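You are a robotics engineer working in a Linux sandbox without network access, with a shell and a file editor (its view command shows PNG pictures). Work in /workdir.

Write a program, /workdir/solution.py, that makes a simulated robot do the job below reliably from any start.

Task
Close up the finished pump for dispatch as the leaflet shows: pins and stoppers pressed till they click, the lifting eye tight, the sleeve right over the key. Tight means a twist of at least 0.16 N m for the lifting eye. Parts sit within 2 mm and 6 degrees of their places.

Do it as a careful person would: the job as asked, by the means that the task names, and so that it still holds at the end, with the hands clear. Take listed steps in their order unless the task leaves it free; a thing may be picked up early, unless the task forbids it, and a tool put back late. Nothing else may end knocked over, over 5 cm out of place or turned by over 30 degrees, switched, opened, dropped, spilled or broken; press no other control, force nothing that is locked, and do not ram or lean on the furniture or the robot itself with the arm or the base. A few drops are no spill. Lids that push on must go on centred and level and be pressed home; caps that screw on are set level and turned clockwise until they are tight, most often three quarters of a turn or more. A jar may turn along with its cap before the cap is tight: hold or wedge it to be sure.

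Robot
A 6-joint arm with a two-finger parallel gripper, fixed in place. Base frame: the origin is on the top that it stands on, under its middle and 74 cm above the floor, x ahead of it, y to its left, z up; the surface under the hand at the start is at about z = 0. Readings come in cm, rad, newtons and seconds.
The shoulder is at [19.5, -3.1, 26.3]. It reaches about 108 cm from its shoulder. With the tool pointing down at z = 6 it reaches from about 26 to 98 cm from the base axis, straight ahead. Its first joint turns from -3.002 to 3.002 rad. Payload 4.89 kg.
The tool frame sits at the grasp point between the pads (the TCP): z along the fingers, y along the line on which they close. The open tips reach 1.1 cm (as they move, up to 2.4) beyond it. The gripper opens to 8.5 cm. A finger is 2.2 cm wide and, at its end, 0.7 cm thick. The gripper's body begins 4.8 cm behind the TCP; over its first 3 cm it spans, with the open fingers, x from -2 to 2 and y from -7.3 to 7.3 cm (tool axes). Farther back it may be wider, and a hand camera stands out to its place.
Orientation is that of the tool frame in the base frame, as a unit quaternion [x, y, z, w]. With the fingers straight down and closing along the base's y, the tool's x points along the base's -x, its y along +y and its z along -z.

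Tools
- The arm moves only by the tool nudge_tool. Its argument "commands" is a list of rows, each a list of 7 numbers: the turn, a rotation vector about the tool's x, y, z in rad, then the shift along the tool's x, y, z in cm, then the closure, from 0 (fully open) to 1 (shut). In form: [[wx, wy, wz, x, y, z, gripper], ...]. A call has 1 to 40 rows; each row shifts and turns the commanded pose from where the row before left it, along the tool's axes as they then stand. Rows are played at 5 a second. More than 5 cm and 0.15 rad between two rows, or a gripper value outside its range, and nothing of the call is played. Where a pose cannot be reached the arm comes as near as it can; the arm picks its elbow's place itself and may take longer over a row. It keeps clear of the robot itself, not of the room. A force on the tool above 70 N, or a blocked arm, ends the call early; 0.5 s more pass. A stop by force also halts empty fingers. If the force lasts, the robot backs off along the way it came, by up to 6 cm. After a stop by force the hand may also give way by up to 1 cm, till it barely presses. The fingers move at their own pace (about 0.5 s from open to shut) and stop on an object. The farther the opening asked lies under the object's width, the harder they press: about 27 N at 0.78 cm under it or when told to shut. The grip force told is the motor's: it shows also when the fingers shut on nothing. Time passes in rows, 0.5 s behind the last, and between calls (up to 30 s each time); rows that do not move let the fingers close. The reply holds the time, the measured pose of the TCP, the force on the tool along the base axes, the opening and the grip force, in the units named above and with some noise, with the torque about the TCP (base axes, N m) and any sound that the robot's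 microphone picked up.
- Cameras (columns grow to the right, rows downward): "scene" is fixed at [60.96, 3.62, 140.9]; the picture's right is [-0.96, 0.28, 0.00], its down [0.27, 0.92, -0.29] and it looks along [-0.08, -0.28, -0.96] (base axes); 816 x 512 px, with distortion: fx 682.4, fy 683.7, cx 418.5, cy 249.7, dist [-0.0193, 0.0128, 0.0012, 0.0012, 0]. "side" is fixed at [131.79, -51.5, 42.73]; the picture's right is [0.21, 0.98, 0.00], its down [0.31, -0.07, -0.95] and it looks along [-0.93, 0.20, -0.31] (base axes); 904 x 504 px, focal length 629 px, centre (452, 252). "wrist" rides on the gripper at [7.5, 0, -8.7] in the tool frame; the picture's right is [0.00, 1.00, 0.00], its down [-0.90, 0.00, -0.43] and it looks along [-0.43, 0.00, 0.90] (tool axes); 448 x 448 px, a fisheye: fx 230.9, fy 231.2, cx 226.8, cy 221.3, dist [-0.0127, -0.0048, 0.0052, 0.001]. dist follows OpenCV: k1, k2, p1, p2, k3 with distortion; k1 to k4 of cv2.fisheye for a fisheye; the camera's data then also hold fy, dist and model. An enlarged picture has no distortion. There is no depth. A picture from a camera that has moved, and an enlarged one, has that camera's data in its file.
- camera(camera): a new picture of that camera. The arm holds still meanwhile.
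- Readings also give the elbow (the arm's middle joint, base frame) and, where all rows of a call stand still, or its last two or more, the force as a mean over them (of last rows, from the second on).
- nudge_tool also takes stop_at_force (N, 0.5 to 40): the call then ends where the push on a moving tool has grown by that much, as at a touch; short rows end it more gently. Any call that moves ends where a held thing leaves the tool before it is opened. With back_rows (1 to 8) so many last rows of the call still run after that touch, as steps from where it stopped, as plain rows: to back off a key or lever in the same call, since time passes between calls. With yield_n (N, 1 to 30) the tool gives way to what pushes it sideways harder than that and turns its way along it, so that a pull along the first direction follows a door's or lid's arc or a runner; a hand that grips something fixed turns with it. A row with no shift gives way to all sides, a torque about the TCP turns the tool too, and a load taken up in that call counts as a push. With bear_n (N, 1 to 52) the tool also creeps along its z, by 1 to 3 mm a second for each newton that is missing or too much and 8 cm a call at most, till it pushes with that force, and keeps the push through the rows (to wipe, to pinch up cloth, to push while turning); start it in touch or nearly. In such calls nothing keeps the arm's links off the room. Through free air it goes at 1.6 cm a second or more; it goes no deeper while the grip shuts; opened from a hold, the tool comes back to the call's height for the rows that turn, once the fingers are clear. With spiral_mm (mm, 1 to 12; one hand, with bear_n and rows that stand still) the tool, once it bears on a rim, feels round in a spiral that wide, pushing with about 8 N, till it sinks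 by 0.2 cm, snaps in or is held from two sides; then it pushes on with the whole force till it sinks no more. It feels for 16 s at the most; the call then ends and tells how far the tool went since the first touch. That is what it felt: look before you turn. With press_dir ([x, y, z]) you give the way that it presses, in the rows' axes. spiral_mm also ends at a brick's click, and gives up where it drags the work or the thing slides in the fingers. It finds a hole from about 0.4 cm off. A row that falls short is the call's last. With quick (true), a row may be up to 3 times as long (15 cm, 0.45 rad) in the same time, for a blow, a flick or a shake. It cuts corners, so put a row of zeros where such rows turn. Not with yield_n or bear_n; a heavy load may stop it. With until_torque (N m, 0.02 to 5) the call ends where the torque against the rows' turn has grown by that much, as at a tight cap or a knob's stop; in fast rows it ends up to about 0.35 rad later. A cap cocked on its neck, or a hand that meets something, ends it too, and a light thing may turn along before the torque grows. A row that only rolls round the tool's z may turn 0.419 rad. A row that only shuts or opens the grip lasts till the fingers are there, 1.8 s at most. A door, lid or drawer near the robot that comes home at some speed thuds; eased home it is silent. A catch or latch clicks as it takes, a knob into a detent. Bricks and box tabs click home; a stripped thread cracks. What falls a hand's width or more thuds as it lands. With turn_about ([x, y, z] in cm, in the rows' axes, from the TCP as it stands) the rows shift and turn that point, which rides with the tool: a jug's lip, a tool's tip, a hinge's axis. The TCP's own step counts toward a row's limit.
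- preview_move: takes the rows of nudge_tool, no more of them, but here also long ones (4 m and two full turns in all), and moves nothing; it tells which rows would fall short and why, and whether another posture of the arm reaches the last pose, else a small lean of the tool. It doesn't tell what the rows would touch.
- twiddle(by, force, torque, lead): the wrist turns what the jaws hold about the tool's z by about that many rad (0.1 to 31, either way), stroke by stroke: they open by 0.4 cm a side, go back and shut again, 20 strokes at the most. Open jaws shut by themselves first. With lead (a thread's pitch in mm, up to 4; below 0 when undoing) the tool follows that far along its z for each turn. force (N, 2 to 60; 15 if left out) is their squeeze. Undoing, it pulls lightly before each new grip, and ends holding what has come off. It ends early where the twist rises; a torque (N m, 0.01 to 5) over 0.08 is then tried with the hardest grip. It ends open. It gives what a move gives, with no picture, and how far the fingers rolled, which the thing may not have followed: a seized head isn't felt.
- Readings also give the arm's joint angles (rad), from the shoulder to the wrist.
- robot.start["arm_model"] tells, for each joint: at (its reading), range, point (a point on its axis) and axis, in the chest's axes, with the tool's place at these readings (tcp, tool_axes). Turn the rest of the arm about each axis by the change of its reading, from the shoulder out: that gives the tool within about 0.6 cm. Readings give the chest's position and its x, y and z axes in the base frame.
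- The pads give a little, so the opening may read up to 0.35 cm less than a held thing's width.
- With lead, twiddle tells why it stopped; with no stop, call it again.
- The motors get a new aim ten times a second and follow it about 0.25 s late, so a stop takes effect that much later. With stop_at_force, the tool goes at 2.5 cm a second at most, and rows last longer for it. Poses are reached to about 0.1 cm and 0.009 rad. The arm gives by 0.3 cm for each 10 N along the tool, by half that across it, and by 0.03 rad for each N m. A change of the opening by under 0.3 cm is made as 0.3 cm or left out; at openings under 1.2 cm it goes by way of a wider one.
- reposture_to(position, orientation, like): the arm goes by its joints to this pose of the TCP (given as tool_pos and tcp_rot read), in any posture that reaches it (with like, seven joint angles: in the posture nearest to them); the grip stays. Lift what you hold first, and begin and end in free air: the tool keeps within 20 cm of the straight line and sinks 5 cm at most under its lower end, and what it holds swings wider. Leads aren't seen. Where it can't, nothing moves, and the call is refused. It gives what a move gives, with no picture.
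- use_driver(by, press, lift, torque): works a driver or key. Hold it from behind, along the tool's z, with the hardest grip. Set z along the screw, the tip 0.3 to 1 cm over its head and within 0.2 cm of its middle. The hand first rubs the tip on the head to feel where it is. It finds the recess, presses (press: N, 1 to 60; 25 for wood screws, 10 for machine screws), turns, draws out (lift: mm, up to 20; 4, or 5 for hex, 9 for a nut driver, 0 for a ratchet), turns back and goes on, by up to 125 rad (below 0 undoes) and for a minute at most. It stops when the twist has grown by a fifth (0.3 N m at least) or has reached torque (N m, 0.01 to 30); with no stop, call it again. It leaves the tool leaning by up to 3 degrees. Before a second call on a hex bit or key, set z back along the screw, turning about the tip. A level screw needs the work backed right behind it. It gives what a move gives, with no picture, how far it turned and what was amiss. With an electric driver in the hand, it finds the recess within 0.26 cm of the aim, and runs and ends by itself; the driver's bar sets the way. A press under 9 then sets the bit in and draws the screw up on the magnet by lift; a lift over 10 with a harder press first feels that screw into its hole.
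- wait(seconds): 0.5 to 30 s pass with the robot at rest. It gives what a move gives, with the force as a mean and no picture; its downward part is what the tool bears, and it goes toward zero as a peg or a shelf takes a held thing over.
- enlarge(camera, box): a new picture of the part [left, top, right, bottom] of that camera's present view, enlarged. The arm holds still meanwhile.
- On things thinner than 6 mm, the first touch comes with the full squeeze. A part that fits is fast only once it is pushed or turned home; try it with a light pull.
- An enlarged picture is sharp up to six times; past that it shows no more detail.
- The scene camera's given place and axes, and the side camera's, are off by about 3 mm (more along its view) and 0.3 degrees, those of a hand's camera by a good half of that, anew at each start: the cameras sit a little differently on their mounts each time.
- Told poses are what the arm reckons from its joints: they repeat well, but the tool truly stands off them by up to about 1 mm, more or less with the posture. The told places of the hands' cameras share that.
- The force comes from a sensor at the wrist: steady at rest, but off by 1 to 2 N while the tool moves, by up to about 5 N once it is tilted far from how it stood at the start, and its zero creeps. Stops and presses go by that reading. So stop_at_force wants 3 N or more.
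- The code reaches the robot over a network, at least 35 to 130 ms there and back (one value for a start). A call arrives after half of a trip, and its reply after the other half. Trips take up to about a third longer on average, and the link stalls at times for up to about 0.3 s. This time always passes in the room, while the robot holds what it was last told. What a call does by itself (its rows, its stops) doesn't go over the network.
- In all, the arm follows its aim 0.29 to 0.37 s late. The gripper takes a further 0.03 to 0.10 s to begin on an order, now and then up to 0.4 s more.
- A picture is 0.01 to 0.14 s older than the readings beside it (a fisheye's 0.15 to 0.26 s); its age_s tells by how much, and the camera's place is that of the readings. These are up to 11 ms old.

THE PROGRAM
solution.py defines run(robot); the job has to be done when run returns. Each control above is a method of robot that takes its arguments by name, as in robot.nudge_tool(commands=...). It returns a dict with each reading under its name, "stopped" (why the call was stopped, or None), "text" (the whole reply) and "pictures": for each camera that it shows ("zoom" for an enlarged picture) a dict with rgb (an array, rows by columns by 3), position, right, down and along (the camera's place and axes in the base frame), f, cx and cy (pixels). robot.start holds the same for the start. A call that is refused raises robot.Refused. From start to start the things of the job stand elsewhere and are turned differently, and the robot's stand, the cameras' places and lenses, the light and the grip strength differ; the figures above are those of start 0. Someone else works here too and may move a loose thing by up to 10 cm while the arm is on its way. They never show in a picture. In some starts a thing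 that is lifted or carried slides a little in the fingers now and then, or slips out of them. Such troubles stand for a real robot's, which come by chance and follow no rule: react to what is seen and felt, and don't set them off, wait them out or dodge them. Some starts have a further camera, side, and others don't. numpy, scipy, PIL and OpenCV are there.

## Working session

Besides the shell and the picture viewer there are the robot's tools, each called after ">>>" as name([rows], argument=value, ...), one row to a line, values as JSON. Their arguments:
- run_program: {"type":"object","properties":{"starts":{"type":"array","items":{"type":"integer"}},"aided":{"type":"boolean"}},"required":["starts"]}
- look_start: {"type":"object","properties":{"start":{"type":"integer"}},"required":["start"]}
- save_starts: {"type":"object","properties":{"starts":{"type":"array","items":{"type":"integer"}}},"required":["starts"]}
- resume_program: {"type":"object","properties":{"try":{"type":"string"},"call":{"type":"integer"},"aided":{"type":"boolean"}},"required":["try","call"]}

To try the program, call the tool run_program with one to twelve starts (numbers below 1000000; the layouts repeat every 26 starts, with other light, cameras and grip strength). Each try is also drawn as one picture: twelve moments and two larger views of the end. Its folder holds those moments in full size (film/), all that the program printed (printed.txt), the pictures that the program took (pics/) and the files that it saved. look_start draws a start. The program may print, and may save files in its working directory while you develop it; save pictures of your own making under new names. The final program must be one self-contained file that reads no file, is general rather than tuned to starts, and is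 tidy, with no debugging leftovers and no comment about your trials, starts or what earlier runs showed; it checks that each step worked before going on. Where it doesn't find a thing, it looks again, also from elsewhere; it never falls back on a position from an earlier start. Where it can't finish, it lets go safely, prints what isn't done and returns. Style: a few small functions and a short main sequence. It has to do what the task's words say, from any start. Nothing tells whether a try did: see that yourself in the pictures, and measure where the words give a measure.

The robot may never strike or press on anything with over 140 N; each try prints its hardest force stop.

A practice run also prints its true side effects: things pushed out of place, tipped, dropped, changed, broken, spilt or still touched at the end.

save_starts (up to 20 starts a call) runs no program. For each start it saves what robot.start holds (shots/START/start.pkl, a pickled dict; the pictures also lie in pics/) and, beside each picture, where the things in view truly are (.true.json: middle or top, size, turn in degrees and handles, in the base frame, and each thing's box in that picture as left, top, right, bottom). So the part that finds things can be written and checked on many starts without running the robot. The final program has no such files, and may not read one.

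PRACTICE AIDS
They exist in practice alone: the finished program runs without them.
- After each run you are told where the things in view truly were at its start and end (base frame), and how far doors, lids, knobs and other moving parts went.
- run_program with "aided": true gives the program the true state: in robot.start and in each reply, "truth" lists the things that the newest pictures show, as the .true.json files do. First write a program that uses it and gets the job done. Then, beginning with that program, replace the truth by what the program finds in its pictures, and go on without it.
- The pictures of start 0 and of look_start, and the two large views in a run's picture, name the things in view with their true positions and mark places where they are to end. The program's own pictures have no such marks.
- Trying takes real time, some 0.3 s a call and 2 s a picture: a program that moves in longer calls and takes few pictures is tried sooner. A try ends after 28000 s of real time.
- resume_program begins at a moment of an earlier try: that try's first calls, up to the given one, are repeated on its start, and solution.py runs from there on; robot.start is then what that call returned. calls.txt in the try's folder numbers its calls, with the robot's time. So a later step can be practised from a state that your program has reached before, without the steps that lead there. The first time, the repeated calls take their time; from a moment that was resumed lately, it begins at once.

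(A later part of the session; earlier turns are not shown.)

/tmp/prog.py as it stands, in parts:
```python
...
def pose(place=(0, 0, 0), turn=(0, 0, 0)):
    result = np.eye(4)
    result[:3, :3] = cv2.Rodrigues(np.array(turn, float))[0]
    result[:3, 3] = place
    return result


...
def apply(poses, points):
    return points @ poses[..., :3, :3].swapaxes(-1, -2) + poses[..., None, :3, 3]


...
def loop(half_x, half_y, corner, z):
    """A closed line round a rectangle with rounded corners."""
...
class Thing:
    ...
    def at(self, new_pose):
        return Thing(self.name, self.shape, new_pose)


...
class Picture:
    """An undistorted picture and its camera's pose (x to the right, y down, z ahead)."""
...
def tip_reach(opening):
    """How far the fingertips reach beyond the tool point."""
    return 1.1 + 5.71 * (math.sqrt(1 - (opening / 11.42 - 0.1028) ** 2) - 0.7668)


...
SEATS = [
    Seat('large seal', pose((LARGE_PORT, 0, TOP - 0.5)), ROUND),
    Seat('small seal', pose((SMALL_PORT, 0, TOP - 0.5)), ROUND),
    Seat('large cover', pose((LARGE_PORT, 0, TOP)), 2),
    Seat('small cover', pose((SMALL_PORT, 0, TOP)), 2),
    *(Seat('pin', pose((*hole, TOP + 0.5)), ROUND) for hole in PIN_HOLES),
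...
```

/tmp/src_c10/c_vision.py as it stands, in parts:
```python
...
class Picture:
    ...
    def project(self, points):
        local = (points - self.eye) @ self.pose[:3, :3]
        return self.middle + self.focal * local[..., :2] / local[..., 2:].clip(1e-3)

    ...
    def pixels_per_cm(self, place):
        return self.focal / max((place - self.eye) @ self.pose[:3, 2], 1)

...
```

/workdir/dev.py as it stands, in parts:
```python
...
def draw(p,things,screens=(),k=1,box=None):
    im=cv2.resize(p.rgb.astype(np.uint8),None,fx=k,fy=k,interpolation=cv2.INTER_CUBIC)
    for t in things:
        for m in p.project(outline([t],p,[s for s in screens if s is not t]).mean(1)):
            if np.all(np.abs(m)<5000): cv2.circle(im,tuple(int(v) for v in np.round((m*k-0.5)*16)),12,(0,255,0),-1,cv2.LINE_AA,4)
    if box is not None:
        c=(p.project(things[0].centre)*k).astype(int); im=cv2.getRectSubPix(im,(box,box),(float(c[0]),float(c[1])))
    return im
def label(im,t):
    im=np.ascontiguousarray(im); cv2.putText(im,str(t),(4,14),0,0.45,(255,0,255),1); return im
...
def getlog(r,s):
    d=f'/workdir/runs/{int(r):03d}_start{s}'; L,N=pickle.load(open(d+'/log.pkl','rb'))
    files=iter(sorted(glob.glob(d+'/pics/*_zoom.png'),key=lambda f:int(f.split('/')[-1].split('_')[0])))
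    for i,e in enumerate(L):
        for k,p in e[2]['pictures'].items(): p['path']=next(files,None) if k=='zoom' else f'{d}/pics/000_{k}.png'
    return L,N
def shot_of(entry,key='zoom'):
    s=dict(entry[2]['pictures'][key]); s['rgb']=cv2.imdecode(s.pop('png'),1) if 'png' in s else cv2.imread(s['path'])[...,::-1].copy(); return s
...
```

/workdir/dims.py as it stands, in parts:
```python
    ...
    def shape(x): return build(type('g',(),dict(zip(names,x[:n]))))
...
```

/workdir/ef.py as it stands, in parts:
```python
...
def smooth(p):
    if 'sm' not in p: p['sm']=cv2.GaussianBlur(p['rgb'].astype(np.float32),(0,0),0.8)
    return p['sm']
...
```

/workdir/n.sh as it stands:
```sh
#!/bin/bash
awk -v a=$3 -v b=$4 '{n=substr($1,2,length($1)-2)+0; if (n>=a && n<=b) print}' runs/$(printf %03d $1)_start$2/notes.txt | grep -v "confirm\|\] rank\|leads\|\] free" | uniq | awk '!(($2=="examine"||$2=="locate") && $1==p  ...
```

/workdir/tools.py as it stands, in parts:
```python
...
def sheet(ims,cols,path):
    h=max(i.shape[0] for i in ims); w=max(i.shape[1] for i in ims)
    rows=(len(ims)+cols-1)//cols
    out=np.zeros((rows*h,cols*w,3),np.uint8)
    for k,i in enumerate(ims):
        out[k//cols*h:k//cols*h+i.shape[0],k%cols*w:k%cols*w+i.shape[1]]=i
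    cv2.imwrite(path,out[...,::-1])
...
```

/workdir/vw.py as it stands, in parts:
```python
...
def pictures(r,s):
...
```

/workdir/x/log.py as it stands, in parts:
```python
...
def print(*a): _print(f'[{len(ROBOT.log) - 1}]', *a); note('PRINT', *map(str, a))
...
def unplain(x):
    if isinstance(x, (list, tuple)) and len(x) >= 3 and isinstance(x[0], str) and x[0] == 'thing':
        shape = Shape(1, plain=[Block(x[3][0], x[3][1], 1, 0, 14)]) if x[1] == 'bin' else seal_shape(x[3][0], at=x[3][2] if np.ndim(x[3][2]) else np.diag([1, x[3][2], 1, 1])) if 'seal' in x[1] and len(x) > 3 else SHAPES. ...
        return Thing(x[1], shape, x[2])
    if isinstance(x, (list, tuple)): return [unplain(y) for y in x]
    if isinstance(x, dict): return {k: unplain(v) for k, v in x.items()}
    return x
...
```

```bash
cd /workdir && export OPENBLAS_NUM_THREADS=1 && cat vw.py | head -40; python vw.py 34 96 '427,431,477' 3 520
```

```text
"""vw.py RUN START 'tags or call numbers' [cols] [size] : overlays of the logged pictures -> v/a.png"""
from dev import *
def pictures(r,s):
    L,N=getlog(r,s); N=unplain(N); M=E=pose(); F=[]
    for i,a,k in N:
        if 'mount' in k: M,E=k['mount'],k['scene']
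        if 'state' in k: M,E=k['state']['arm']['mount_error'],k['state']['arm']['scene_error']; F=k['state']['bench']['fitted']
        if 'pump' in k: k['fitted']=[f.at(k['pump']@f.pose) for f in F] if isinstance(k['pump'],np.ndarray) else []
        if 'camera' in k:
            i=[j for j in range(i,0,-1) if L[j][0]=='enlarge'][k['back']//2]
            yield i,a,k,Picture(shot_of(L[i]),k['camera'],[fingers(k['screens'],k['w'])])
        elif 'thing' in k and L[i][0]=='enlarge':
            sh=shot_of(L[i]); wrist=L[i][1]['camera']=='wrist'
            p=Picture(sh,campose(sh)@M if wrist else E@campose(sh),[fingers(k['tool'],k['w'])] if 'tool' in k else [])
            yield i,a,k,p
if __name__=='__main__':
    want=sys.argv[3].split(','); size=int(sys.argv[5]) if len(sys.argv)>5 else 448; ims=[]
    for s in sys.argv[2].split(','):
      for i,a,k,p in pictures(sys.argv[1],s):
        if any(w==str(i) or (not w.isdigit() and ' '.join(str(x) for x in a[:2]).startswith(w)) for w in want):
            T=[k['thing']]+([thing('pump',k['pump']),*k['fitted']] if 'pump' in k else []); kk=size/min(p.size)
            im=draw(p,T,T,k=kk); x=(im.shape[1]-size)//2; ims.append(label(im[:size,x:x+size],f'{s}:{i} {a[0]} {a[1] if isinstance(a[1],str) else ""} {[round(float(x),2) for x in a if isinstance(x,float)][:1]}'))
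    sheet(ims,int(sys.argv[4]) if len(sys.argv)>4 else 4,'v/a.png')
```

View /workdir/v/a.png

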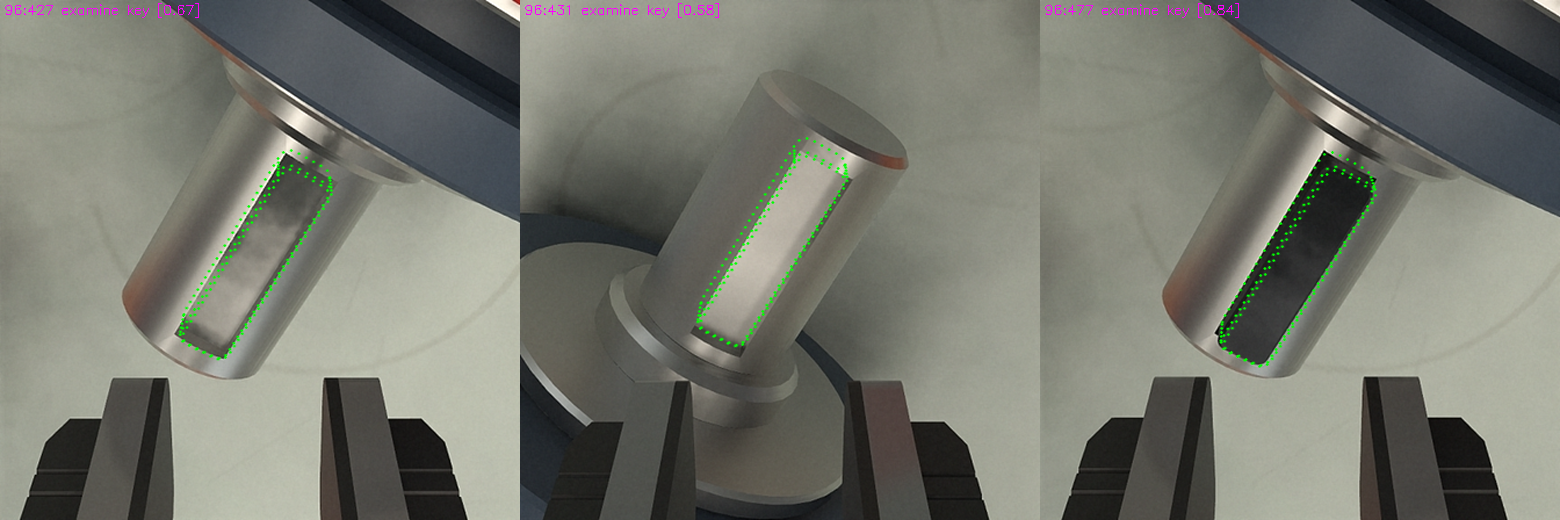

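```bash
cd /workdir && export OPENBLAS_NUM_THREADS=1 && cat > t44.py <<'EOF'
from vw import *
ims=[]
for r,s,c in ((31,89,49),(34,93,96),(31,79,177),(34,93,352),(34,96,152),(34,98,243),(34,98,107),(31,87,519)):
    for i,a,k,p in pictures(r,s):
        if i==c and a[0]=='hand':
            pads=k['tool']@pose((tip_reach(k['w'])-0.5)*Z); part=k['held'].at(k['tool']@k['held'].pose)
            slid=part.at(pads@pose(a[7],a[8])@inv(pads)@part.pose)
            for t,sc in ((k['thing'],a[2]),(slid,a[6])):
                kk=1.0*400/(2.6*t.shape.radius*p.pixels_per_cm(t.centre))
                ims.append(label(cv2.getRectSubPix(draw(p,[t],[],k=kk),(400,400),tuple(map(float,p.project(part.centre)*kk))),f'{s}:{i} {a[1]} {sc:.2f}'))
sheet(ims,4,'v/a.png')
EOF
python t44.py; sed -n 1,135p src/c_vision.py
```

```text
# ---------------------------------------------------------------- fitting outlines to pictures

def blurred(numbers, blur):
    real, imag = (cv2.GaussianBlur(np.float32(p), (0, 0), blur) for p in (numbers.real, numbers.imag))
    return real + 1j * imag


class Picture:
    """An undistorted picture and its camera's pose (x to the right, y down, z ahead)."""

    def __init__(self, shot, camera_pose, screens=()):
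        self.pose, self.focal, self.middle = camera_pose, shot['f'], np.array([shot['cx'], shot['cy']])
        self.rgb = shot['rgb'].astype(np.float32)
        self.smooth, self.size = cv2.GaussianBlur(self.rgb, (0, 0), 0.8), np.array(self.rgb.shape[1::-1])
        self.screens = list(screens)                  # parts of the robot that hide things
        self.fields = {}

    @property
    def eye(self):
        return self.pose[:3, 3]

    def project(self, points):
        local = (points - self.eye) @ self.pose[:3, :3]
        return self.middle + self.focal * local[..., :2] / local[..., 2:].clip(1e-3)

    def shows(self, points, border=3):
        pixels = self.project(points)
        return ((pixels > border) & (pixels < self.size - border)).all(-1)

    def place_of(self, pixels, height):
        """The points at this height that these pixels show."""
        rays = np.c_[(pixels - self.middle) / self.focal, np.ones(len(pixels))] @ self.pose[:3, :3].T
        return self.eye + rays * (height - self.eye[2]) / rays[:, 2:].clip(None, -1e-3)

    def pixels_per_cm(self, place):
        return self.focal / max((place - self.eye) @ self.pose[:3, 2], 1)

    def scale(self, height=1):
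        """Pixels to the cm for what the picture's middle shows at this height."""
        return self.pixels_per_cm(self.place_of(self.size[None] / 2, height)[0])

    def blueness(self, points):
        column, row = self.project(points).clip(0, self.size - 1).astype(int).T
        red, _, blue = np.log(self.smooth[row, column] + 10).T
        return np.median(blue - red)

    def hidden(self, points, things):
        """Which points lie behind the things or behind the robot's own parts."""
        steps = np.r_[0.1 * 1.45 ** np.arange(8), np.arange(2, 24, 0.7)]
        rays = points[:, None] + unit(self.eye - points)[:, None] * steps[:, None]
        return distances([*things, *self.screens], rays, 0).min(1) < -0.02

    def edge_field(self, blur):
        """For each pixel the edge's direction as a doubled angle, near length 1 where it is clear."""
        blur = 0.8 * 1.2 ** max(0, round(math.log(blur / 0.8, 1.2)))
        if blur not in self.fields:
            smooth = cv2.GaussianBlur(np.log(self.rgb + 20), (0, 0), blur)
            slope = cv2.Sobel(smooth, -1, 1, 0) + 1j * cv2.Sobel(smooth, -1, 0, 1)
            doubled = blurred((slope ** 2).sum(2), 0.6 * blur) * (blur / 8) ** 2
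            faint = max(0.012 ** 2, 4 * np.median(abs(doubled[::4, ::4])))
            self.fields[blur] = np.pad((doubled / (abs(doubled) + faint))[1:-1, 1:-1], 1)
        return self.fields[blur]


def outline(things, picture, screens=(), most=1000):
    """The visible bits of the things' outlines, each as two points close together."""
    bits = []
    for thing in things:
        marks = thing.shape.marks[::1 + len(thing.shape.marks) // most]
        points, along = apply(thing.pose, marks[:, :3]), marks[:, 3:6] @ thing.pose[:3, :3].T
        points += marks[:, 6:] * unit(np.cross(along, picture.eye - points))
        bits.append(np.stack([points - 0.01 * along, points + 0.01 * along], 1))
    bits = np.concatenate(bits)
    return bits[~picture.hidden(bits.mean(1), [*things, *screens])]


def shown(bits, picture):
    return bits[picture.shows(bits[:, 0])]


def normals_of(pixel_pairs):
    """Each bit's normal in the picture, and how much it counts, foreshortened as it is."""
    along = pixel_pairs[:, 1] - pixel_pairs[:, 0]
    lengths = norm(along, axis=1)
    return unit(along[:, ::-1] * (-1, 1)), lengths / lengths.max(initial=1e-9)


def agreement(bits, picture, edges, offsets=np.zeros((1, 3))):
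    """How well the outline, moved by each offset, follows the edges, taking its weakest direction."""
    normals, weights = normals_of(picture.project(bits))
    pixels = picture.project(bits[:, 0] + offsets[:, None]).clip(0, picture.size - 1).astype(int)
    follows = (edges[pixels[..., 1], pixels[..., 0]] * (normals @ (1, -1j)) ** 2).real
    shares = weights[:, None] * (0.05 + (normals @ spins(12)[:6, :2, 0].T) ** 2)
    return (follows @ shares / (shares.sum(0) + 1)).min(1)


def placed(thing, picture, offsets, blur, screens=()):
    """The thing, moved by the offset with which it follows the picture's edges best: (match, thing)."""
    edges = picture.edge_field(blur * picture.pixels_per_cm(thing.centre))
    scores = agreement(outline([thing], picture, screens, 200), picture, edges, offsets)
    return scores.max(), thing.at(pose(offsets[scores.argmax()]) @ thing.pose)


def surest(sightings):
    return max(sightings, key=lambda sighting: sighting[0])


def distinct(sightings):
    """The things of these (match, thing), the surest first, leaving out repeats."""
    things = []
    for _, thing in sorted(sightings, key=lambda sighting: -sighting[0]):
        if all(norm(thing.centre - other.centre) > thing.shape.radius for other in things if other.name == thing.name):
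            things.append(thing)
    return things


def search(guesses, picture, offsets, blur, screens=()):
    """Of these alike things, each moved by any of the offsets, the one that fits best."""
    return surest(placed(guess, picture, offsets, blur, screens) for guess in guesses)[1]


def nearest_edges(picture, pixel_pairs, reach):
    """For each bit of outline the clearest edge within reach pixels: place, normal and weight."""
    middles, (normals, weights) = pixel_pairs.mean(1), normals_of(pixel_pairs)
    steps = np.arange(-reach - 1, reach + 1.01, 0.5)
    path = (middles[:, None] + steps[:, None] * normals[:, None] - 0.5).astype(np.float32)
    colours = cv2.remap(picture.smooth, path, None, cv2.INTER_LINEAR, borderMode=cv2.BORDER_REPLICATE)
    slope = norm(colours[:, 2:] - colours[:, :-2], axis=2)
    left, here, right, steps = slope[:, :-2], slope[:, 1:-1], slope[:, 2:], steps[2:-2]
    peaks = (here >= left) * (here >= right) * here
    best = np.arange(len(peaks)), (peaks * np.exp(-0.7 * (steps / reach) ** 2)).argmax(1)
    between = (left - right)[best] / (2 * (left - 2 * here + right)[best] - 1e-6)
    offsets = steps[best[1]] + 0.5 * between.clip(-1, 1)
```

View /workdir/v/a.png

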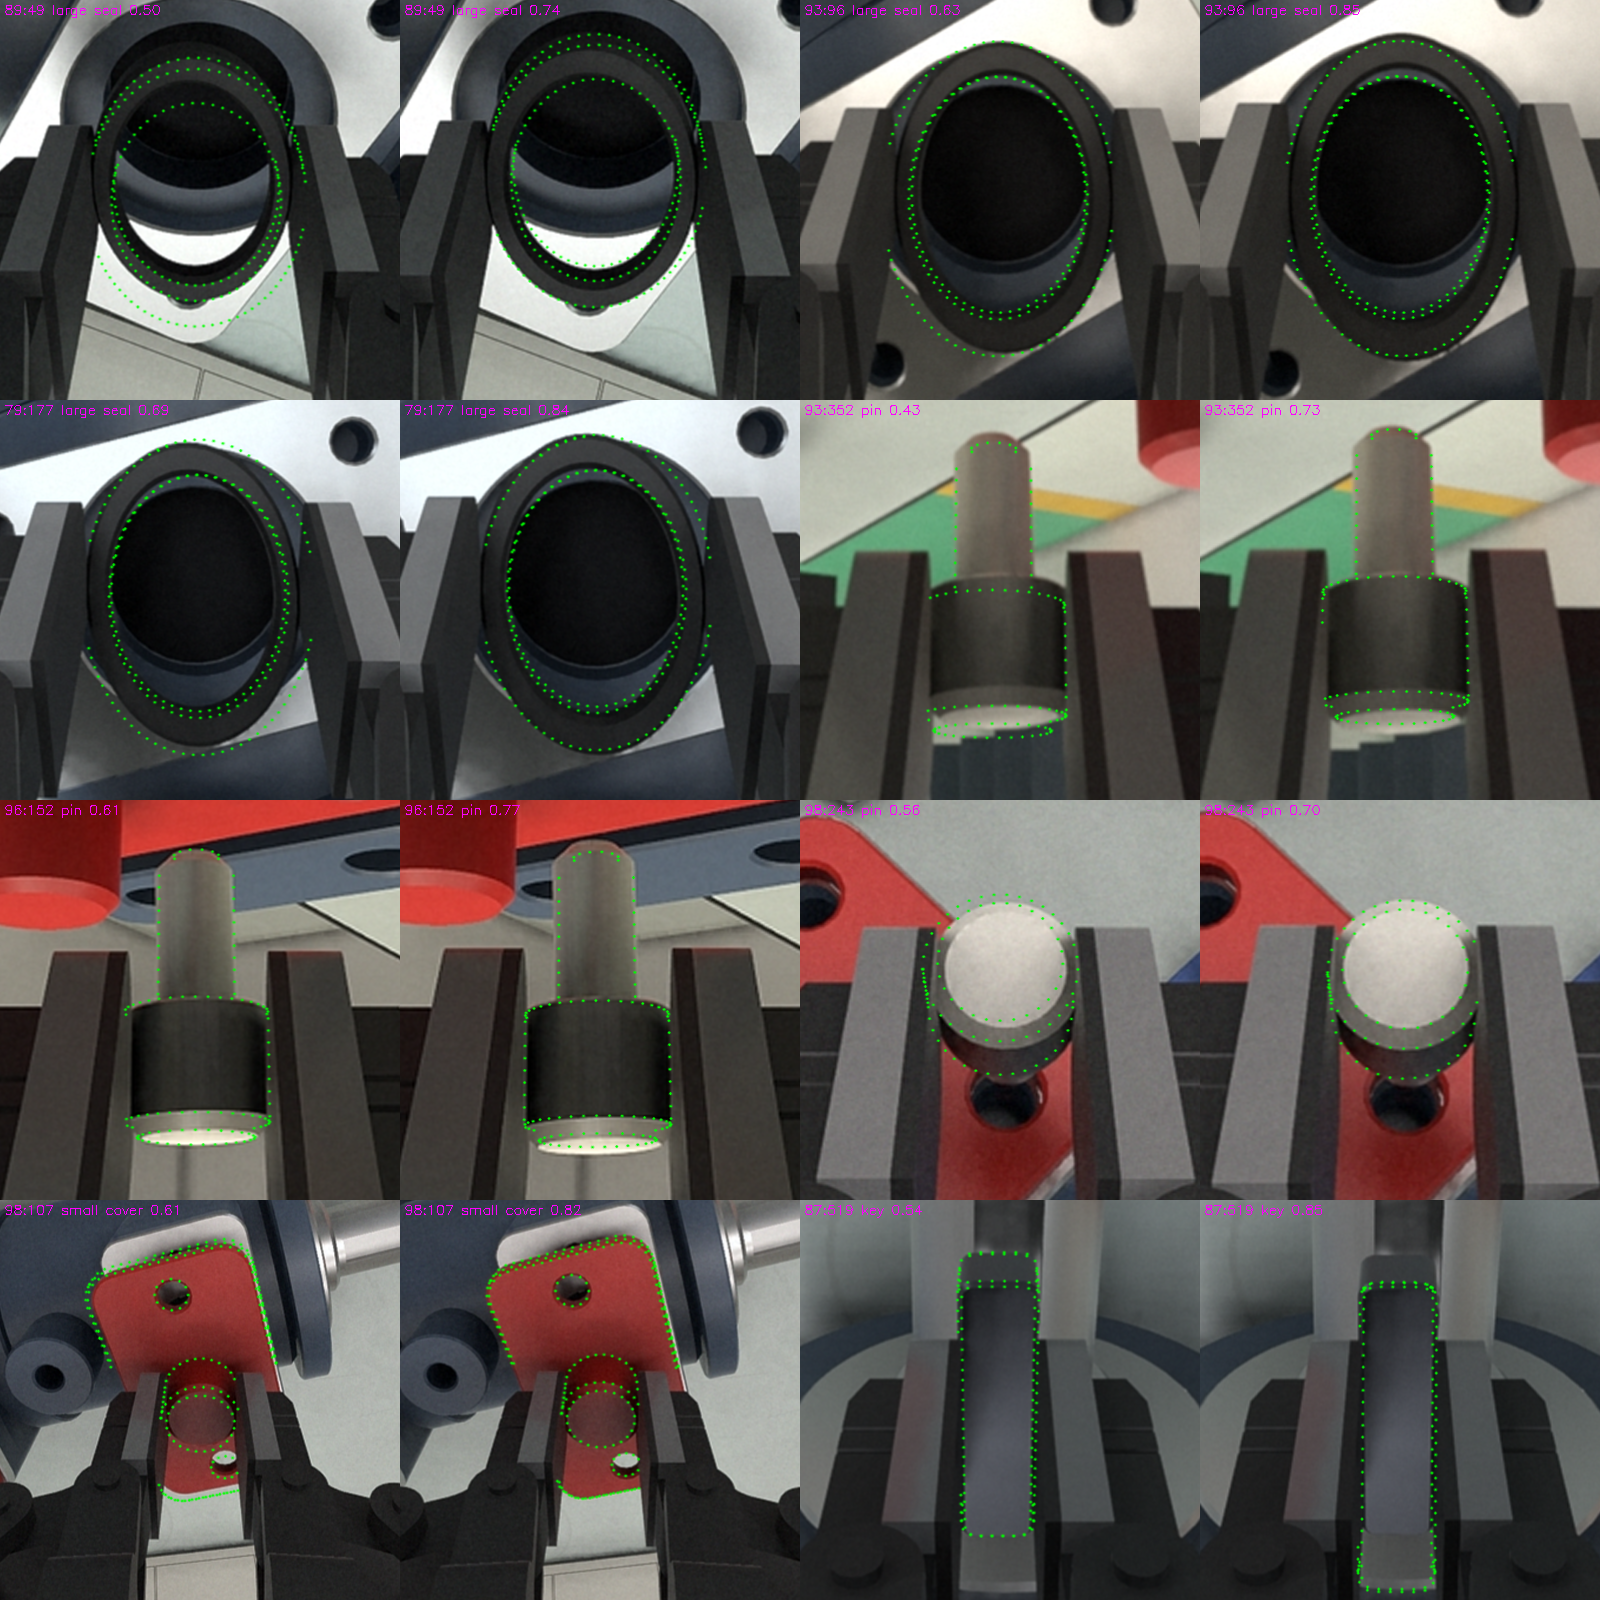

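```bash
cd /workdir && export OPENBLAS_NUM_THREADS=1 && cat > t45.py <<'EOF'
from vw import *
def col(p,pts):
    column,row=p.project(pts).clip(0,p.size-1).astype(int).T
    return np.median(np.log(p.smooth[row,column]+10),0)
for d in sorted(glob.glob('runs/03[014]_start*')):
    r,s=int(d[5:8]),int(d.split('start')[1]); L,N=getlog(r,s)
    if not any(a[0]=='examine' and a[1]=='key' for i,a,k in N): continue
    pump=[unplain(k['state'])['bench']['pump'] for i,a,k in N if 'state' in k][0]; home=pump.pose@SEATS[13].pose
    N2=[(i,a,k) for i,a,k in N if a[0]=='examine' and a[1]=='key']
    for j in range(0,len(N2),2):
        o=[]
        for i,a,k in N2[j:j+2]:
            i2=[j for j in range(i,0,-1) if L[j][0]=='enlarge'][k['back']//2]; p=Picture(shot_of(L[i2]),k['camera'])
            top=apply(home,loop(1.4,0.2,0.2,0.6)); flank=apply(home,loop(2.2,1.1,1.0,0))
            o+=[col(p,top).mean(),col(p,flank).mean(),col(p,top)[2]-col(p,top)[0]-col(p,flank)[2]+col(p,flank)[0]]
        o=np.array(o); print(d[5:],i,'%.2f z %.2f'%(a[2],a[5][2]),np.exp(o[[0,1,3,4]]).round(),'ratio %.2f'%np.mean(o[[0,3]]-o[[1,4]]),(o[[0,3]]-o[[1,4]]).round(2),o[[2,5]].round(2))
EOF
python t45.py
```

```text
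030_start48 519 0.82 z 0.05 [107. 109.  53. 106.] ratio -0.35 [-0.01 -0.69] [0.1 0.1]
030_start49 613 0.79 z 0.10 [135. 118.  51. 119.] ratio -0.36 [ 0.14 -0.85] [0.12 0.11]
030_start50 477 0.80 z -0.01 [109. 114.  67. 121.] ratio -0.32 [-0.05 -0.59] [0.16 0.15]
030_start51 596 0.77 z 0.00 [121. 123.  51. 111.] ratio -0.41 [-0.02 -0.79] [0.11 0.12]
030_start64 450 0.81 z -0.03 [104. 114.  74. 113.] ratio -0.25 [-0.09 -0.42] [0.05 0.12]
030_start66 566 0.79 z 0.02 [131. 122.  51. 118.] ratio -0.39 [ 0.07 -0.85] [0.1  0.12]
030_start67 517 0.75 z 0.04 [102.  94.  41.  87.] ratio -0.34 [ 0.09 -0.76] [0.1 0.1]
030_start72 530 0.80 z -0.10 [111. 119.  85. 117.] ratio -0.20 [-0.07 -0.32] [0.11 0.14]
031_start78 596 0.70 z -0.05 [131. 136.  63. 108.] ratio -0.28 [-0.04 -0.53] [-0.01  0.08]
031_start79 604 0.81 z 0.09 [143. 133.  59. 121.] ratio -0.32 [ 0.07 -0.72] [0.13 0.13]
031_start80 579 0.86 z 0.02 [125. 138.  85. 121.] ratio -0.23 [-0.1  -0.35] [0.01 0.09]
031_start81 481 0.82 z -0.00 [138. 126.  50. 114.] ratio -0.37 [ 0.09 -0.83] [0.11 0.11]
031_start82 720 0.44 z 0.24 [239. 138. 140. 122.] ratio 0.34 [0.55 0.14] [0.02 0.02]
031_start82 749 0.75 z -0.05 [126. 147.  77. 103.] ratio -0.22 [-0.16 -0.29] [0.1  0.11]
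031_start83 1194 0.76 z 0.10 [137. 122.  49. 111.] ratio -0.36 [ 0.12 -0.83] [0.1  0.13]
031_start84 497 0.72 z 0.10 [142. 124.  47. 109.] ratio -0.35 [ 0.14 -0.84] [0.08 0.12]
031_start85 454 0.76 z 0.12 [143. 134.  64. 140.] ratio -0.36 [ 0.06 -0.79] [0.12 0.12]
031_start86 461 0.87 z 0.00 [124. 122.  74. 128.] ratio -0.27 [ 0.01 -0.55] [0.12 0.08]
031_start87 529 0.81 z 0.07 [132. 122.  47. 111.] ratio -0.38 [ 0.08 -0.85] [0.09 0.11]
034_start100 737 0.80 z 0.06 [119. 119.  50. 110.] ratio -0.39 [-0.   -0.78] [0.16 0.12]
034_start101 840 0.81 z 0.03 [132. 116.  53. 110.] ratio -0.30 [ 0.13 -0.73] [0.09 0.14]
034_start90 476 0.82 z -0.04 [114. 115.  79. 111.] ratio -0.18 [-0.01 -0.34] [0.05 0.1 ]
034_start91 508 0.84 z -0.01 [106. 106.  63. 112.] ratio -0.29 [ 0.   -0.58] [0.15 0.1 ]
034_start92 475 0.58 z -0.22 [215. 109. 141. 109.] ratio 0.47 [0.68 0.25] [ 0.01 -0.02]
034_start92 479 0.44 z -0.36 [138. 109. 167. 108.] ratio 0.34 [0.24 0.44] [-0.01 -0.02]
034_start92 483 0.52 z -0.52 [172. 109. 136. 108.] ratio 0.34 [0.46 0.23] [0.01 0.01]
034_start92 526 0.82 z 0.05 [121. 111.  46. 101.] ratio -0.35 [ 0.09 -0.79] [0.09 0.11]
034_start93 554 0.83 z 0.05 [133. 133.  58. 133.] ratio -0.42 [ 0.   -0.83] [0.14 0.1 ]
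034_start94 577 0.81 z 0.04 [119. 107.  48. 108.] ratio -0.35 [ 0.11 -0.81] [0.07 0.08]
034_start95 515 0.87 z -0.02 [110. 117.  65. 117.] ratio -0.32 [-0.06 -0.59] [0.12 0.12]
034_start96 427 0.67 z -0.24 [218. 105. 101. 111.] ratio 0.31 [ 0.73 -0.1 ] [-0.01 -0.01]
034_start96 431 0.58 z -0.53 [ 96. 107. 162. 104.] ratio 0.17 [-0.11  0.45] [-0.    0.01]
034_start96 435 0.58 z -0.51 [168. 107.  82.  97.] ratio 0.14 [ 0.45 -0.16] [0.01 0.  ]
034_start96 477 0.84 z 0.04 [123. 108.  42.  99.] ratio -0.36 [ 0.13 -0.85] [0.07 0.09]
034_start97 473 0.79 z 0.05 [122. 110.  44. 100.] ratio -0.36 [ 0.1  -0.81] [0.08 0.12]
034_start98 634 0.85 z 0.00 [127. 129.  80. 113.] ratio -0.18 [-0.01 -0.35] [0.09 0.13]
034_start99 486 0.71 z 0.01 [121. 134.  81. 112.] ratio -0.21 [-0.1  -0.32] [0.07 0.07]
```

```bash
cd /workdir && echo 101; ./n.sh 34 101 255 300 170; ./n.sh 34 101 365 475 170;
```

```text
101
[260] press 0.01 [-2.6  0.2  1.8] True True 0.0
[265] examine pin 0.86 0.83 [0.86 0.86 0.46 0.55 0.39 0.51 0.2  0.28] [ 0.01 -0.01  0.  ] [-0.    0.01  0.  ]
[265] STATE 7 pin 298
[265] PLAN pin 5.75 False [82.69 19.18  0.7 ] width 2.85 tilts [0. 0.]
[268] hover pin 0.71 [ 0.05  0.04 -0.  ]  0.71 1.0
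[272] gripped 2.84 36.0 2.85 [-0.02  0.03 -0.05] True
[273] HEARD stopped in row 9: the held thing left the tool; the commanded pose is now the measured one
[273] PRINT pin: the pin slipped out of the fingers
[277] examine pin 0.18 0.32 [0.16 0.16 0.15 0.1  0.18 0.09 0.03 0.03] [ 0.28 -0.59  0.67] [-0.04 -0.03 -0.  ]
[291] locate pin 0.51 [71.91 21.27  0.7 ] [ 0.98 -0.2   0.  ]
[297] locate pin 0.67 [78.32 10.74  0.66] [ 0.09 -1.    0.  ]
[297] SURVEY 0 lacks [] 326
[297] PLAN pin 8.83 False [100.51  12.57   0.7 ] width 2.85 tilts [15.  5.]
[300] hover pin 0.59 [ 0.06  0.02 -0.  ]  0.59 1.0
[366] gripped 1.36 22.3 1.4 [-0.06  0.01  0.05] True
[369] hand pin 0.78 [-0.15  0.02 -0.  ] [-0.  0.  0.] slid 0.79 [-0.01  0.01 -0.25] [-0.   -0.01  0.  ] 22.8
[369] pump [0.04 0.01 0.02]
[372] in [ 0.03 -0.01  0.56] 0.64 [-2.3 -0.1  6.1] False False 22.5
[379] press 0.03 [-1.7  0.4  3. ] True True 0.0
[384] examine pin 0.84 0.78 [0.84 0.84 0.46 0.53 0.32 0.51 0.11 0.23] [-0.    0.01 -0.01] [-0.    0.01 -0.  ]
[384] STATE 9 pin 360
[384] PRINT pin: no pin is to be had
[388] examine pin 0.08 0.1 [ 0.08  0.08  0.06 -0.05 -0.02 -0.1  -0.07 -0.11] [ 0.21 -0.12 -0.05] [ 0.02 -0.    0.  ]
[401] locate pin 0.53 [71.93 21.26  0.7 ] [ 0.98 -0.2   0.  ]
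[401] SURVEY 0 lacks [] 371
[401] PRINT pin: no pin is to be had
[405] examine pin 0.04 0.14 [ 0.04  0.04  0.04 -0.22  0.   -0.11 -0.15 -0.18] [ 0.24 -0.58  0.5 ] [-0.07 -0.1   0.01]
[418] locate pin 0.52 [71.91 21.25  0.7 ] [ 0.98 -0.21  0.  ]
[418] SURVEY 0 lacks [] 382
[418] PRINT pin: no pin is to be had
[422] examine pin 0.02 0.05 [ 0.02  0.02  0.   -0.16 -0.04 -0.21 -0.17 -0.05] [ 0.17 -0.08  0.16] [ 0.02  0.02 -0.  ]
[435] locate pin 0.53 [71.95 21.28  0.7 ] [ 0.98 -0.19  0.  ]
[435] SURVEY 0 lacks [] 393
[435] PRINT pin: no pin is to be had
[439] examine pin 0.03 0.07 [ 0.03  0.03  0.01 -0.1  -0.01 -0.16 -0.16 -0.13] [ 0.17 -0.15  0.25] [-0.  0. -0.]
[452] locate pin 0.14 [70.76 20.94  1.32] [0.79 0.02 0.61]
[458] locate pin 0.46 [69.01 13.97 14.98] [ 0.    0.01 -1.  ]
[462] locate pin 0.23 [77.3  18.57  0.72] [ 0.98 -0.21  0.  ]
[466] locate pin 0.19 [73.55 13.05 12.91] [ 0.04 -0.62  0.78]
[475] SCAN 9 lacks [] 458
[475] SURVEY 9 lacks [] 458
[475] PLAN pin 5.74 False [93.78 26.62  0.7 ] width 2.85 tilts [15.  0.]
```

```bash
cd /workdir && export OPENBLAS_NUM_THREADS=1 && python vw.py 34 101 '291,401,458' 3 500; ./n.sh 34 101 560 760 170; tail -n +136 src/c_vision.py
```

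```text
[560] in [0.04 0.02 0.14] 0 [-2.66 -0.22  8.79] False False 36.3
[567] press 0.02 [-0.4  0.3  3.1] True True 0.0
[572] examine stopper 0.86 0.9 [0.86 0.86 0.86 0.84 0.32 0.2 ] [-0.01 -0.02  0.04] [-0.01  0.    0.01]
[572] STATE 12 eye 477
[572] PLAN eye 5.25 True [100.51   6.26   0.95] width 3.8 tilts [15. 87.]
[575] hover eye 0.78 [ 0.04  0.02 -0.  ]  0.78 1.0
[579] gripped 3.77 35.8 3.8 [-0.07  0.03 -0.01] True
[581] HEARD stopped in row 12: the held thing left the tool; the commanded pose is now the measured on
[581] PRINT eye: the arm was stopped: stopped in row 12: the held thing left the tool; the commanded pose is now the measured one
[585] examine eye 0.16 0.08 [ 0.    0.16 -0.01  0.05 -0.05 -0.01 -0.02 -0.04] [ 0.07 -0.33 -0.14] [0.02 0.01 0.14]
[596] locate eye 0.15 [73.82  8.09 15.67] [-0.06 -0.18  0.98]
[600] locate eye 0.12 [67.77  5.5  14.98] [-0.77 -0.57  0.3 ]
[604] locate eye 0.12 [65.07  6.64 16.3 ] [ 0.2   0.13 -0.97]
[617] SCAN 13 lacks [] 572
[617] SURVEY 13 lacks [] 572
[617] PLAN eye 2.81 True [96.11  7.28  0.95] width 3.8 tilts [38. 64.]
[621] hover eye 0.62 [ 0.11 -0.03 -0.  ]  0.63 1.0
[625] gripped 3.77 36.6 3.8 [-0.04 -0.08 -0.04] True
[627] HEARD stopped in row 9: the held thing left the tool; the commanded pose is now the measured one
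[627] PRINT eye: the arm was stopped: stopped in row 9: the held thing left the tool; the commanded pose is now the measured one
[631] examine eye 0.15 0.16 [ 0.02  0.15 -0.    0.06 -0.06  0.01 -0.09 -0.08] [-0.09 -0.38  0.09] [0.01 0.07 0.14]
[642] locate eye 0.54 [78.41 12.91  0.96] [ 0.31  0.93 -0.21]
[642] SURVEY 0 lacks [] 597
[642] PLAN eye 18.65 False [78.41 12.91  0.96] width 5.3 tilts [30. 30.]
[646] hover eye 0.51 [ 0.07 -0.01 -0.  ]  0.51 1.0
[650] gripped 4.84 13.8 5.3 [-0.07  0.04 -0.41] True
[651] HEARD stopped in row 5: the held thing left the tool; the commanded pose is now the measured one
[653] PRINT eye: the eye does not come along
[658] examine eye 0.18 0.36 [ 0.09  0.12  0.18  0.1  -0.06  0.02 -0.08 -0.05] [0.07 0.62 0.32] [0.07 0.16 2.53]
[669] locate eye 0.21 [78.75 13.37  1.03] [-0.05  0.94 -0.34]
[673] locate eye -0.0 [86.71 27.16  0.95] [-0.79  0.58 -0.21]
[677] locate eye 0.25 [76.21 15.59  0.95] [-0.97  0.12 -0.21]
[683] SCAN 6 lacks [] 675
[683] SURVEY 6 lacks [] 675
[683] PLAN eye 19.62 False [78.35 13.35  0.95] width 5.3 tilts [30. 30.]
[686] hover eye 0.64 [ 0.16  0.03 -0.  ]  0.64 1.0
[690] gripped 4.87 13.6 5.3 [ 0.02 -0.   -0.34] True
[691] HEARD stopped in row 5: the held thing left the tool; the commanded pose is now the measured one
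[693] PRINT eye: the eye does not come along
[698] examine eye 0.19 0.38 [ 0.09  0.12  0.19  0.11 -0.1   0.03 -0.09 -0.02] [0.08 0.63 0.33] [0.08 0.17 2.52]
[709] locate eye 0.5 [78.27 13.99  0.95] [ 0.23  0.95 -0.21]
[709] SURVEY 0 lacks [] 703
[709] PLAN eye 8.76 False [78.27 13.99  0.95] width 3.8 tilts [30. 30.]
[712] hover eye 0.42 [0.   0.01 0.  ]  0.45 1.0
[716] gripped 3.6 28.8 3.8 [-0.07 -0.02 -0.06] True
[728] locate eye 0.67 [84.03 30.55  0.95] [ 0.45 -0.87 -0.21]
[728] PLAN eye 2.25 True [84.03 30.55  0.95] width 3.8 tilts [45. 57.]
[731] hover eye 0.56 [ 0.02 -0.04 -0.  ]  0.56 1.0
[734] gripped 3.77 35.7 3.8 [-0.02  0.02  0.04] True
[737] hand eye 0.52 [-0.06  0.   -0.  ] [ 0.  0. -0.] slid 0.67 [ 0.11  0.   -0.56] [ 0.    0.2  -0.01] 35.5
[737] pump [ 0.02  0.03 -0.01]
[740] in [-0.01 -0.02  1.09] 0.8 [-2.   1.   1.5] True False 35.9
[746] examine eye 0.56 0.38 [0.21 0.19 0.25 0.44 0.53 0.56 0.15 0.31] [ 0.01 -0.    0.92] [-0.    0.    2.92]
[752] stroke [60.79 10.53 18.69] 0.87 [-0.7  3.6  1.1] [ 0.01 -0.01  0.03] 
[757] stroke [60.8  10.56 18.7 ] 0.87 [-1.3  3.9  4.1] [-0.05 -0.02  0.01] 
    return middles + offsets[:, None] * normals, normals, weights * ((peaks[best] - 2) / 8).clip(0, 1)


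def align(things, pictures, pivot, slack, reach, screens=()):
    """The motion that fits the things, as one body, to the pictures, from up to reach away.

    slack holds the likely errors: shift and turn in the pivot's axes.
    """
    basis = np.diag(slack)[np.array(slack) > 0]
    views = [(p, shown(outline(things, p, screens), p)) for p in pictures]
    views = [(p, bits) for p, bits in views if len(bits) > 5]

    def motion(amounts):
        return pivot @ pose(*np.split(amounts @ basis, 2)) @ inv(pivot)

    def drawn(amounts):
        return [picture.project(apply(motion(amounts), bits)) for picture, bits in views]

    amounts = np.zeros(len(basis))
    first = reach * pictures[0].pixels_per_cm(pivot[:3, 3])
    for pixels in np.geomspace(max(first, 2), 2, 6) if views else ():
        found = [nearest_edges(p, pairs, pixels) for (p, _), pairs in zip(views, drawn(amounts))]
        places, normals, weights = map(np.concatenate, zip(*found))
        weights *= min(1, 12 * len(views) / (weights.sum() + 1e-9))        # their errors go together
        trials = amounts + np.vstack([0 * amounts, 0.01 * np.eye(len(basis))])
        misses = np.array([((np.concatenate(drawn(t)).mean(1) - places) * normals).sum(1) for t in trials])
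        slopes, change = (misses[1:] - misses[0]) / 0.01, 0 * amounts
        for sharpness in range(2, 10):
            left = (misses[0] + change @ slopes) / max(0.7, pixels / sharpness)
            weighted = slopes * weights / (1 + left ** 2) ** 2
            change = -np.linalg.solve(weighted @ slopes.T + np.eye(len(basis)),
                                      weighted @ misses[0] + amounts)
        amounts = amounts + change
    return motion(amounts)


def match(thing, picture, screens=()):
    """How surely the picture shows the thing just where it is taken to be: 0 to 1."""
    blur = 0.4 * thing.shape.grain * picture.pixels_per_cm(thing.centre)
    bits, unscreened = (shown(outline([thing], picture, hiding), picture) for hiding in (screens, ()))
    seen = min(1, 1.6 * len(bits) / (len(unscreened) + 1))
    return seen * agreement(bits, picture, picture.edge_field(blur))[0]


def refined(thing, picture, pivot, slack, reach, screens=()):
    """The thing, aligned with the picture: (match, thing)."""
    thing = thing.at(align([thing], [picture], pivot, slack, reach, screens) @ thing.pose)
    return match(thing, picture, screens), thing


def agreed(thing, pictures, pivot, slack, reach, screens):
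    """The thing, aligned with all the pictures at once: (mean match, thing).

    Each picture may show it a little off, since the arm is not exactly where it reckons to be.
    """
    thing = thing.at(align([thing], pictures, pivot, slack, reach, screens) @ thing.pose)
    fits = [refined(thing, picture, pivot, [0.1, 0.1, 0.1, 0, 0, 0], 0.25, screens) for picture in pictures]
    return np.mean([score for score, _ in fits]), thing


def best_of(guesses, picture, reach, screens=()):
    """The best of these guesses, slid and turned on its support to fit the picture: (match, thing)."""
    fits, grain = [], guesses[0].shape.grain
    for blur in (grain, 0.4 * grain):
        thing = search(guesses, picture, grid(reach, 2 * blur), blur, screens)
        slack = [3 * grain, 3 * grain, 0.01, 0, 0, 0.15]
        fits.append(refined(thing, picture, pose(thing.centre), slack, 3 * blur, screens))
        guesses, reach = [fits[0][1]], 4 * grain
        if fits[0][0] < 0.15:
            break
    return surest(fits)


# ---------------------------------------------------------------- where to try an outline

def tinted(hue, spread):
    """A cue for this hue (0 is red, blue a quarter turn on), against the bench's grey."""
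    def cue(picture, scale):
        logs = np.log(cv2.blur(picture.rgb, (3, 3)) + 10)
        red, green, blue = np.moveaxis(logs - np.percentile(logs[::4, ::4], 70, axis=(0, 1)), 2, 0)
        tint = red - green + 1j * (blue - green)
        return (abs(tint) > 0.3) & (abs(np.angle(tint * np.exp(-1j * hue))) < spread)
    return cue


def speck(sign, contrast, level):
    """A cue for what is narrow, and lighter (sign 1) or darker (-1) than the bench round it."""
    def cue(picture, scale):
        logs = np.log(cv2.GaussianBlur(sign * (sign * picture.rgb).min(2), (0, 0), 0.1 * scale) + 10)
        logs = sign * (logs - np.percentile(logs[::4, ::4], 60))
        disc = cv2.getStructuringElement(cv2.MORPH_ELLIPSE, (int(1.2 * scale) * 2 + 1,) * 2)
        return (cv2.morphologyEx(logs, cv2.MORPH_TOPHAT, disc) > contrast) & (logs > level)
    return cue


RED, ORANGE, YELLOW, BLUE = tinted(0, 0.35), tinted(-0.72, 0.3), tinted(-1.4, 0.35), tinted(2, 0.5)
PALE, DARK = speck(1, 0.08, -0.2), speck(-1, 0.25, 0.2)


def shiny(picture, scale):
    return PALE(picture, scale) | DARK(picture, scale)


def blue_areas(picture):
    return cv2.morphologyEx(np.uint8(BLUE(picture, 1)), cv2.MORPH_CLOSE, np.ones((7, 7)))


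def blue_islet(picture, scale):
    """A cue for small blue areas that lie wholly in the picture, as no part of a bin does."""
    _, labels, boxes, _ = cv2.connectedComponentsWithStats(blue_areas(picture))
    within = ((boxes[:, :2] > 0) & (boxes[:, :2] + boxes[:, 2:4] < picture.size)).all(1)
    return (within & (boxes[:, 4] < 300 * scale ** 2))[labels]


def detailed(picture, scale):
    """A cue for where edges of several directions lie close together."""
    edges = picture.edge_field(1)
    return 2 * (cv2.GaussianBlur(abs(edges), (0, 0), 4) - abs(blurred(edges, 4)))


def spots(picture, shape, cue, height):
    """Places where the cue suggests a thing of this shape's size, the likeliest first."""
    scale = picture.scale(height)
    shrink = max(1, shape.radius * scale / 10)
    signs = cv2.resize(np.float32(cue(picture, scale)), None, fx=1 / shrink, fy=1 / shrink,
                       interpolation=cv2.INTER_AREA)
    signs, pixels = cv2.GaussianBlur(signs, (0, 0), 4), []
    while signs.max() > 0.2:
        pixels.append(cv2.minMaxLoc(signs)[3])
        cv2.circle(signs, pixels[-1], 9, 0, -1)
    return picture.place_of((np.reshape(pixels, (-1, 2)) + 0.5) * shrink, height)
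```

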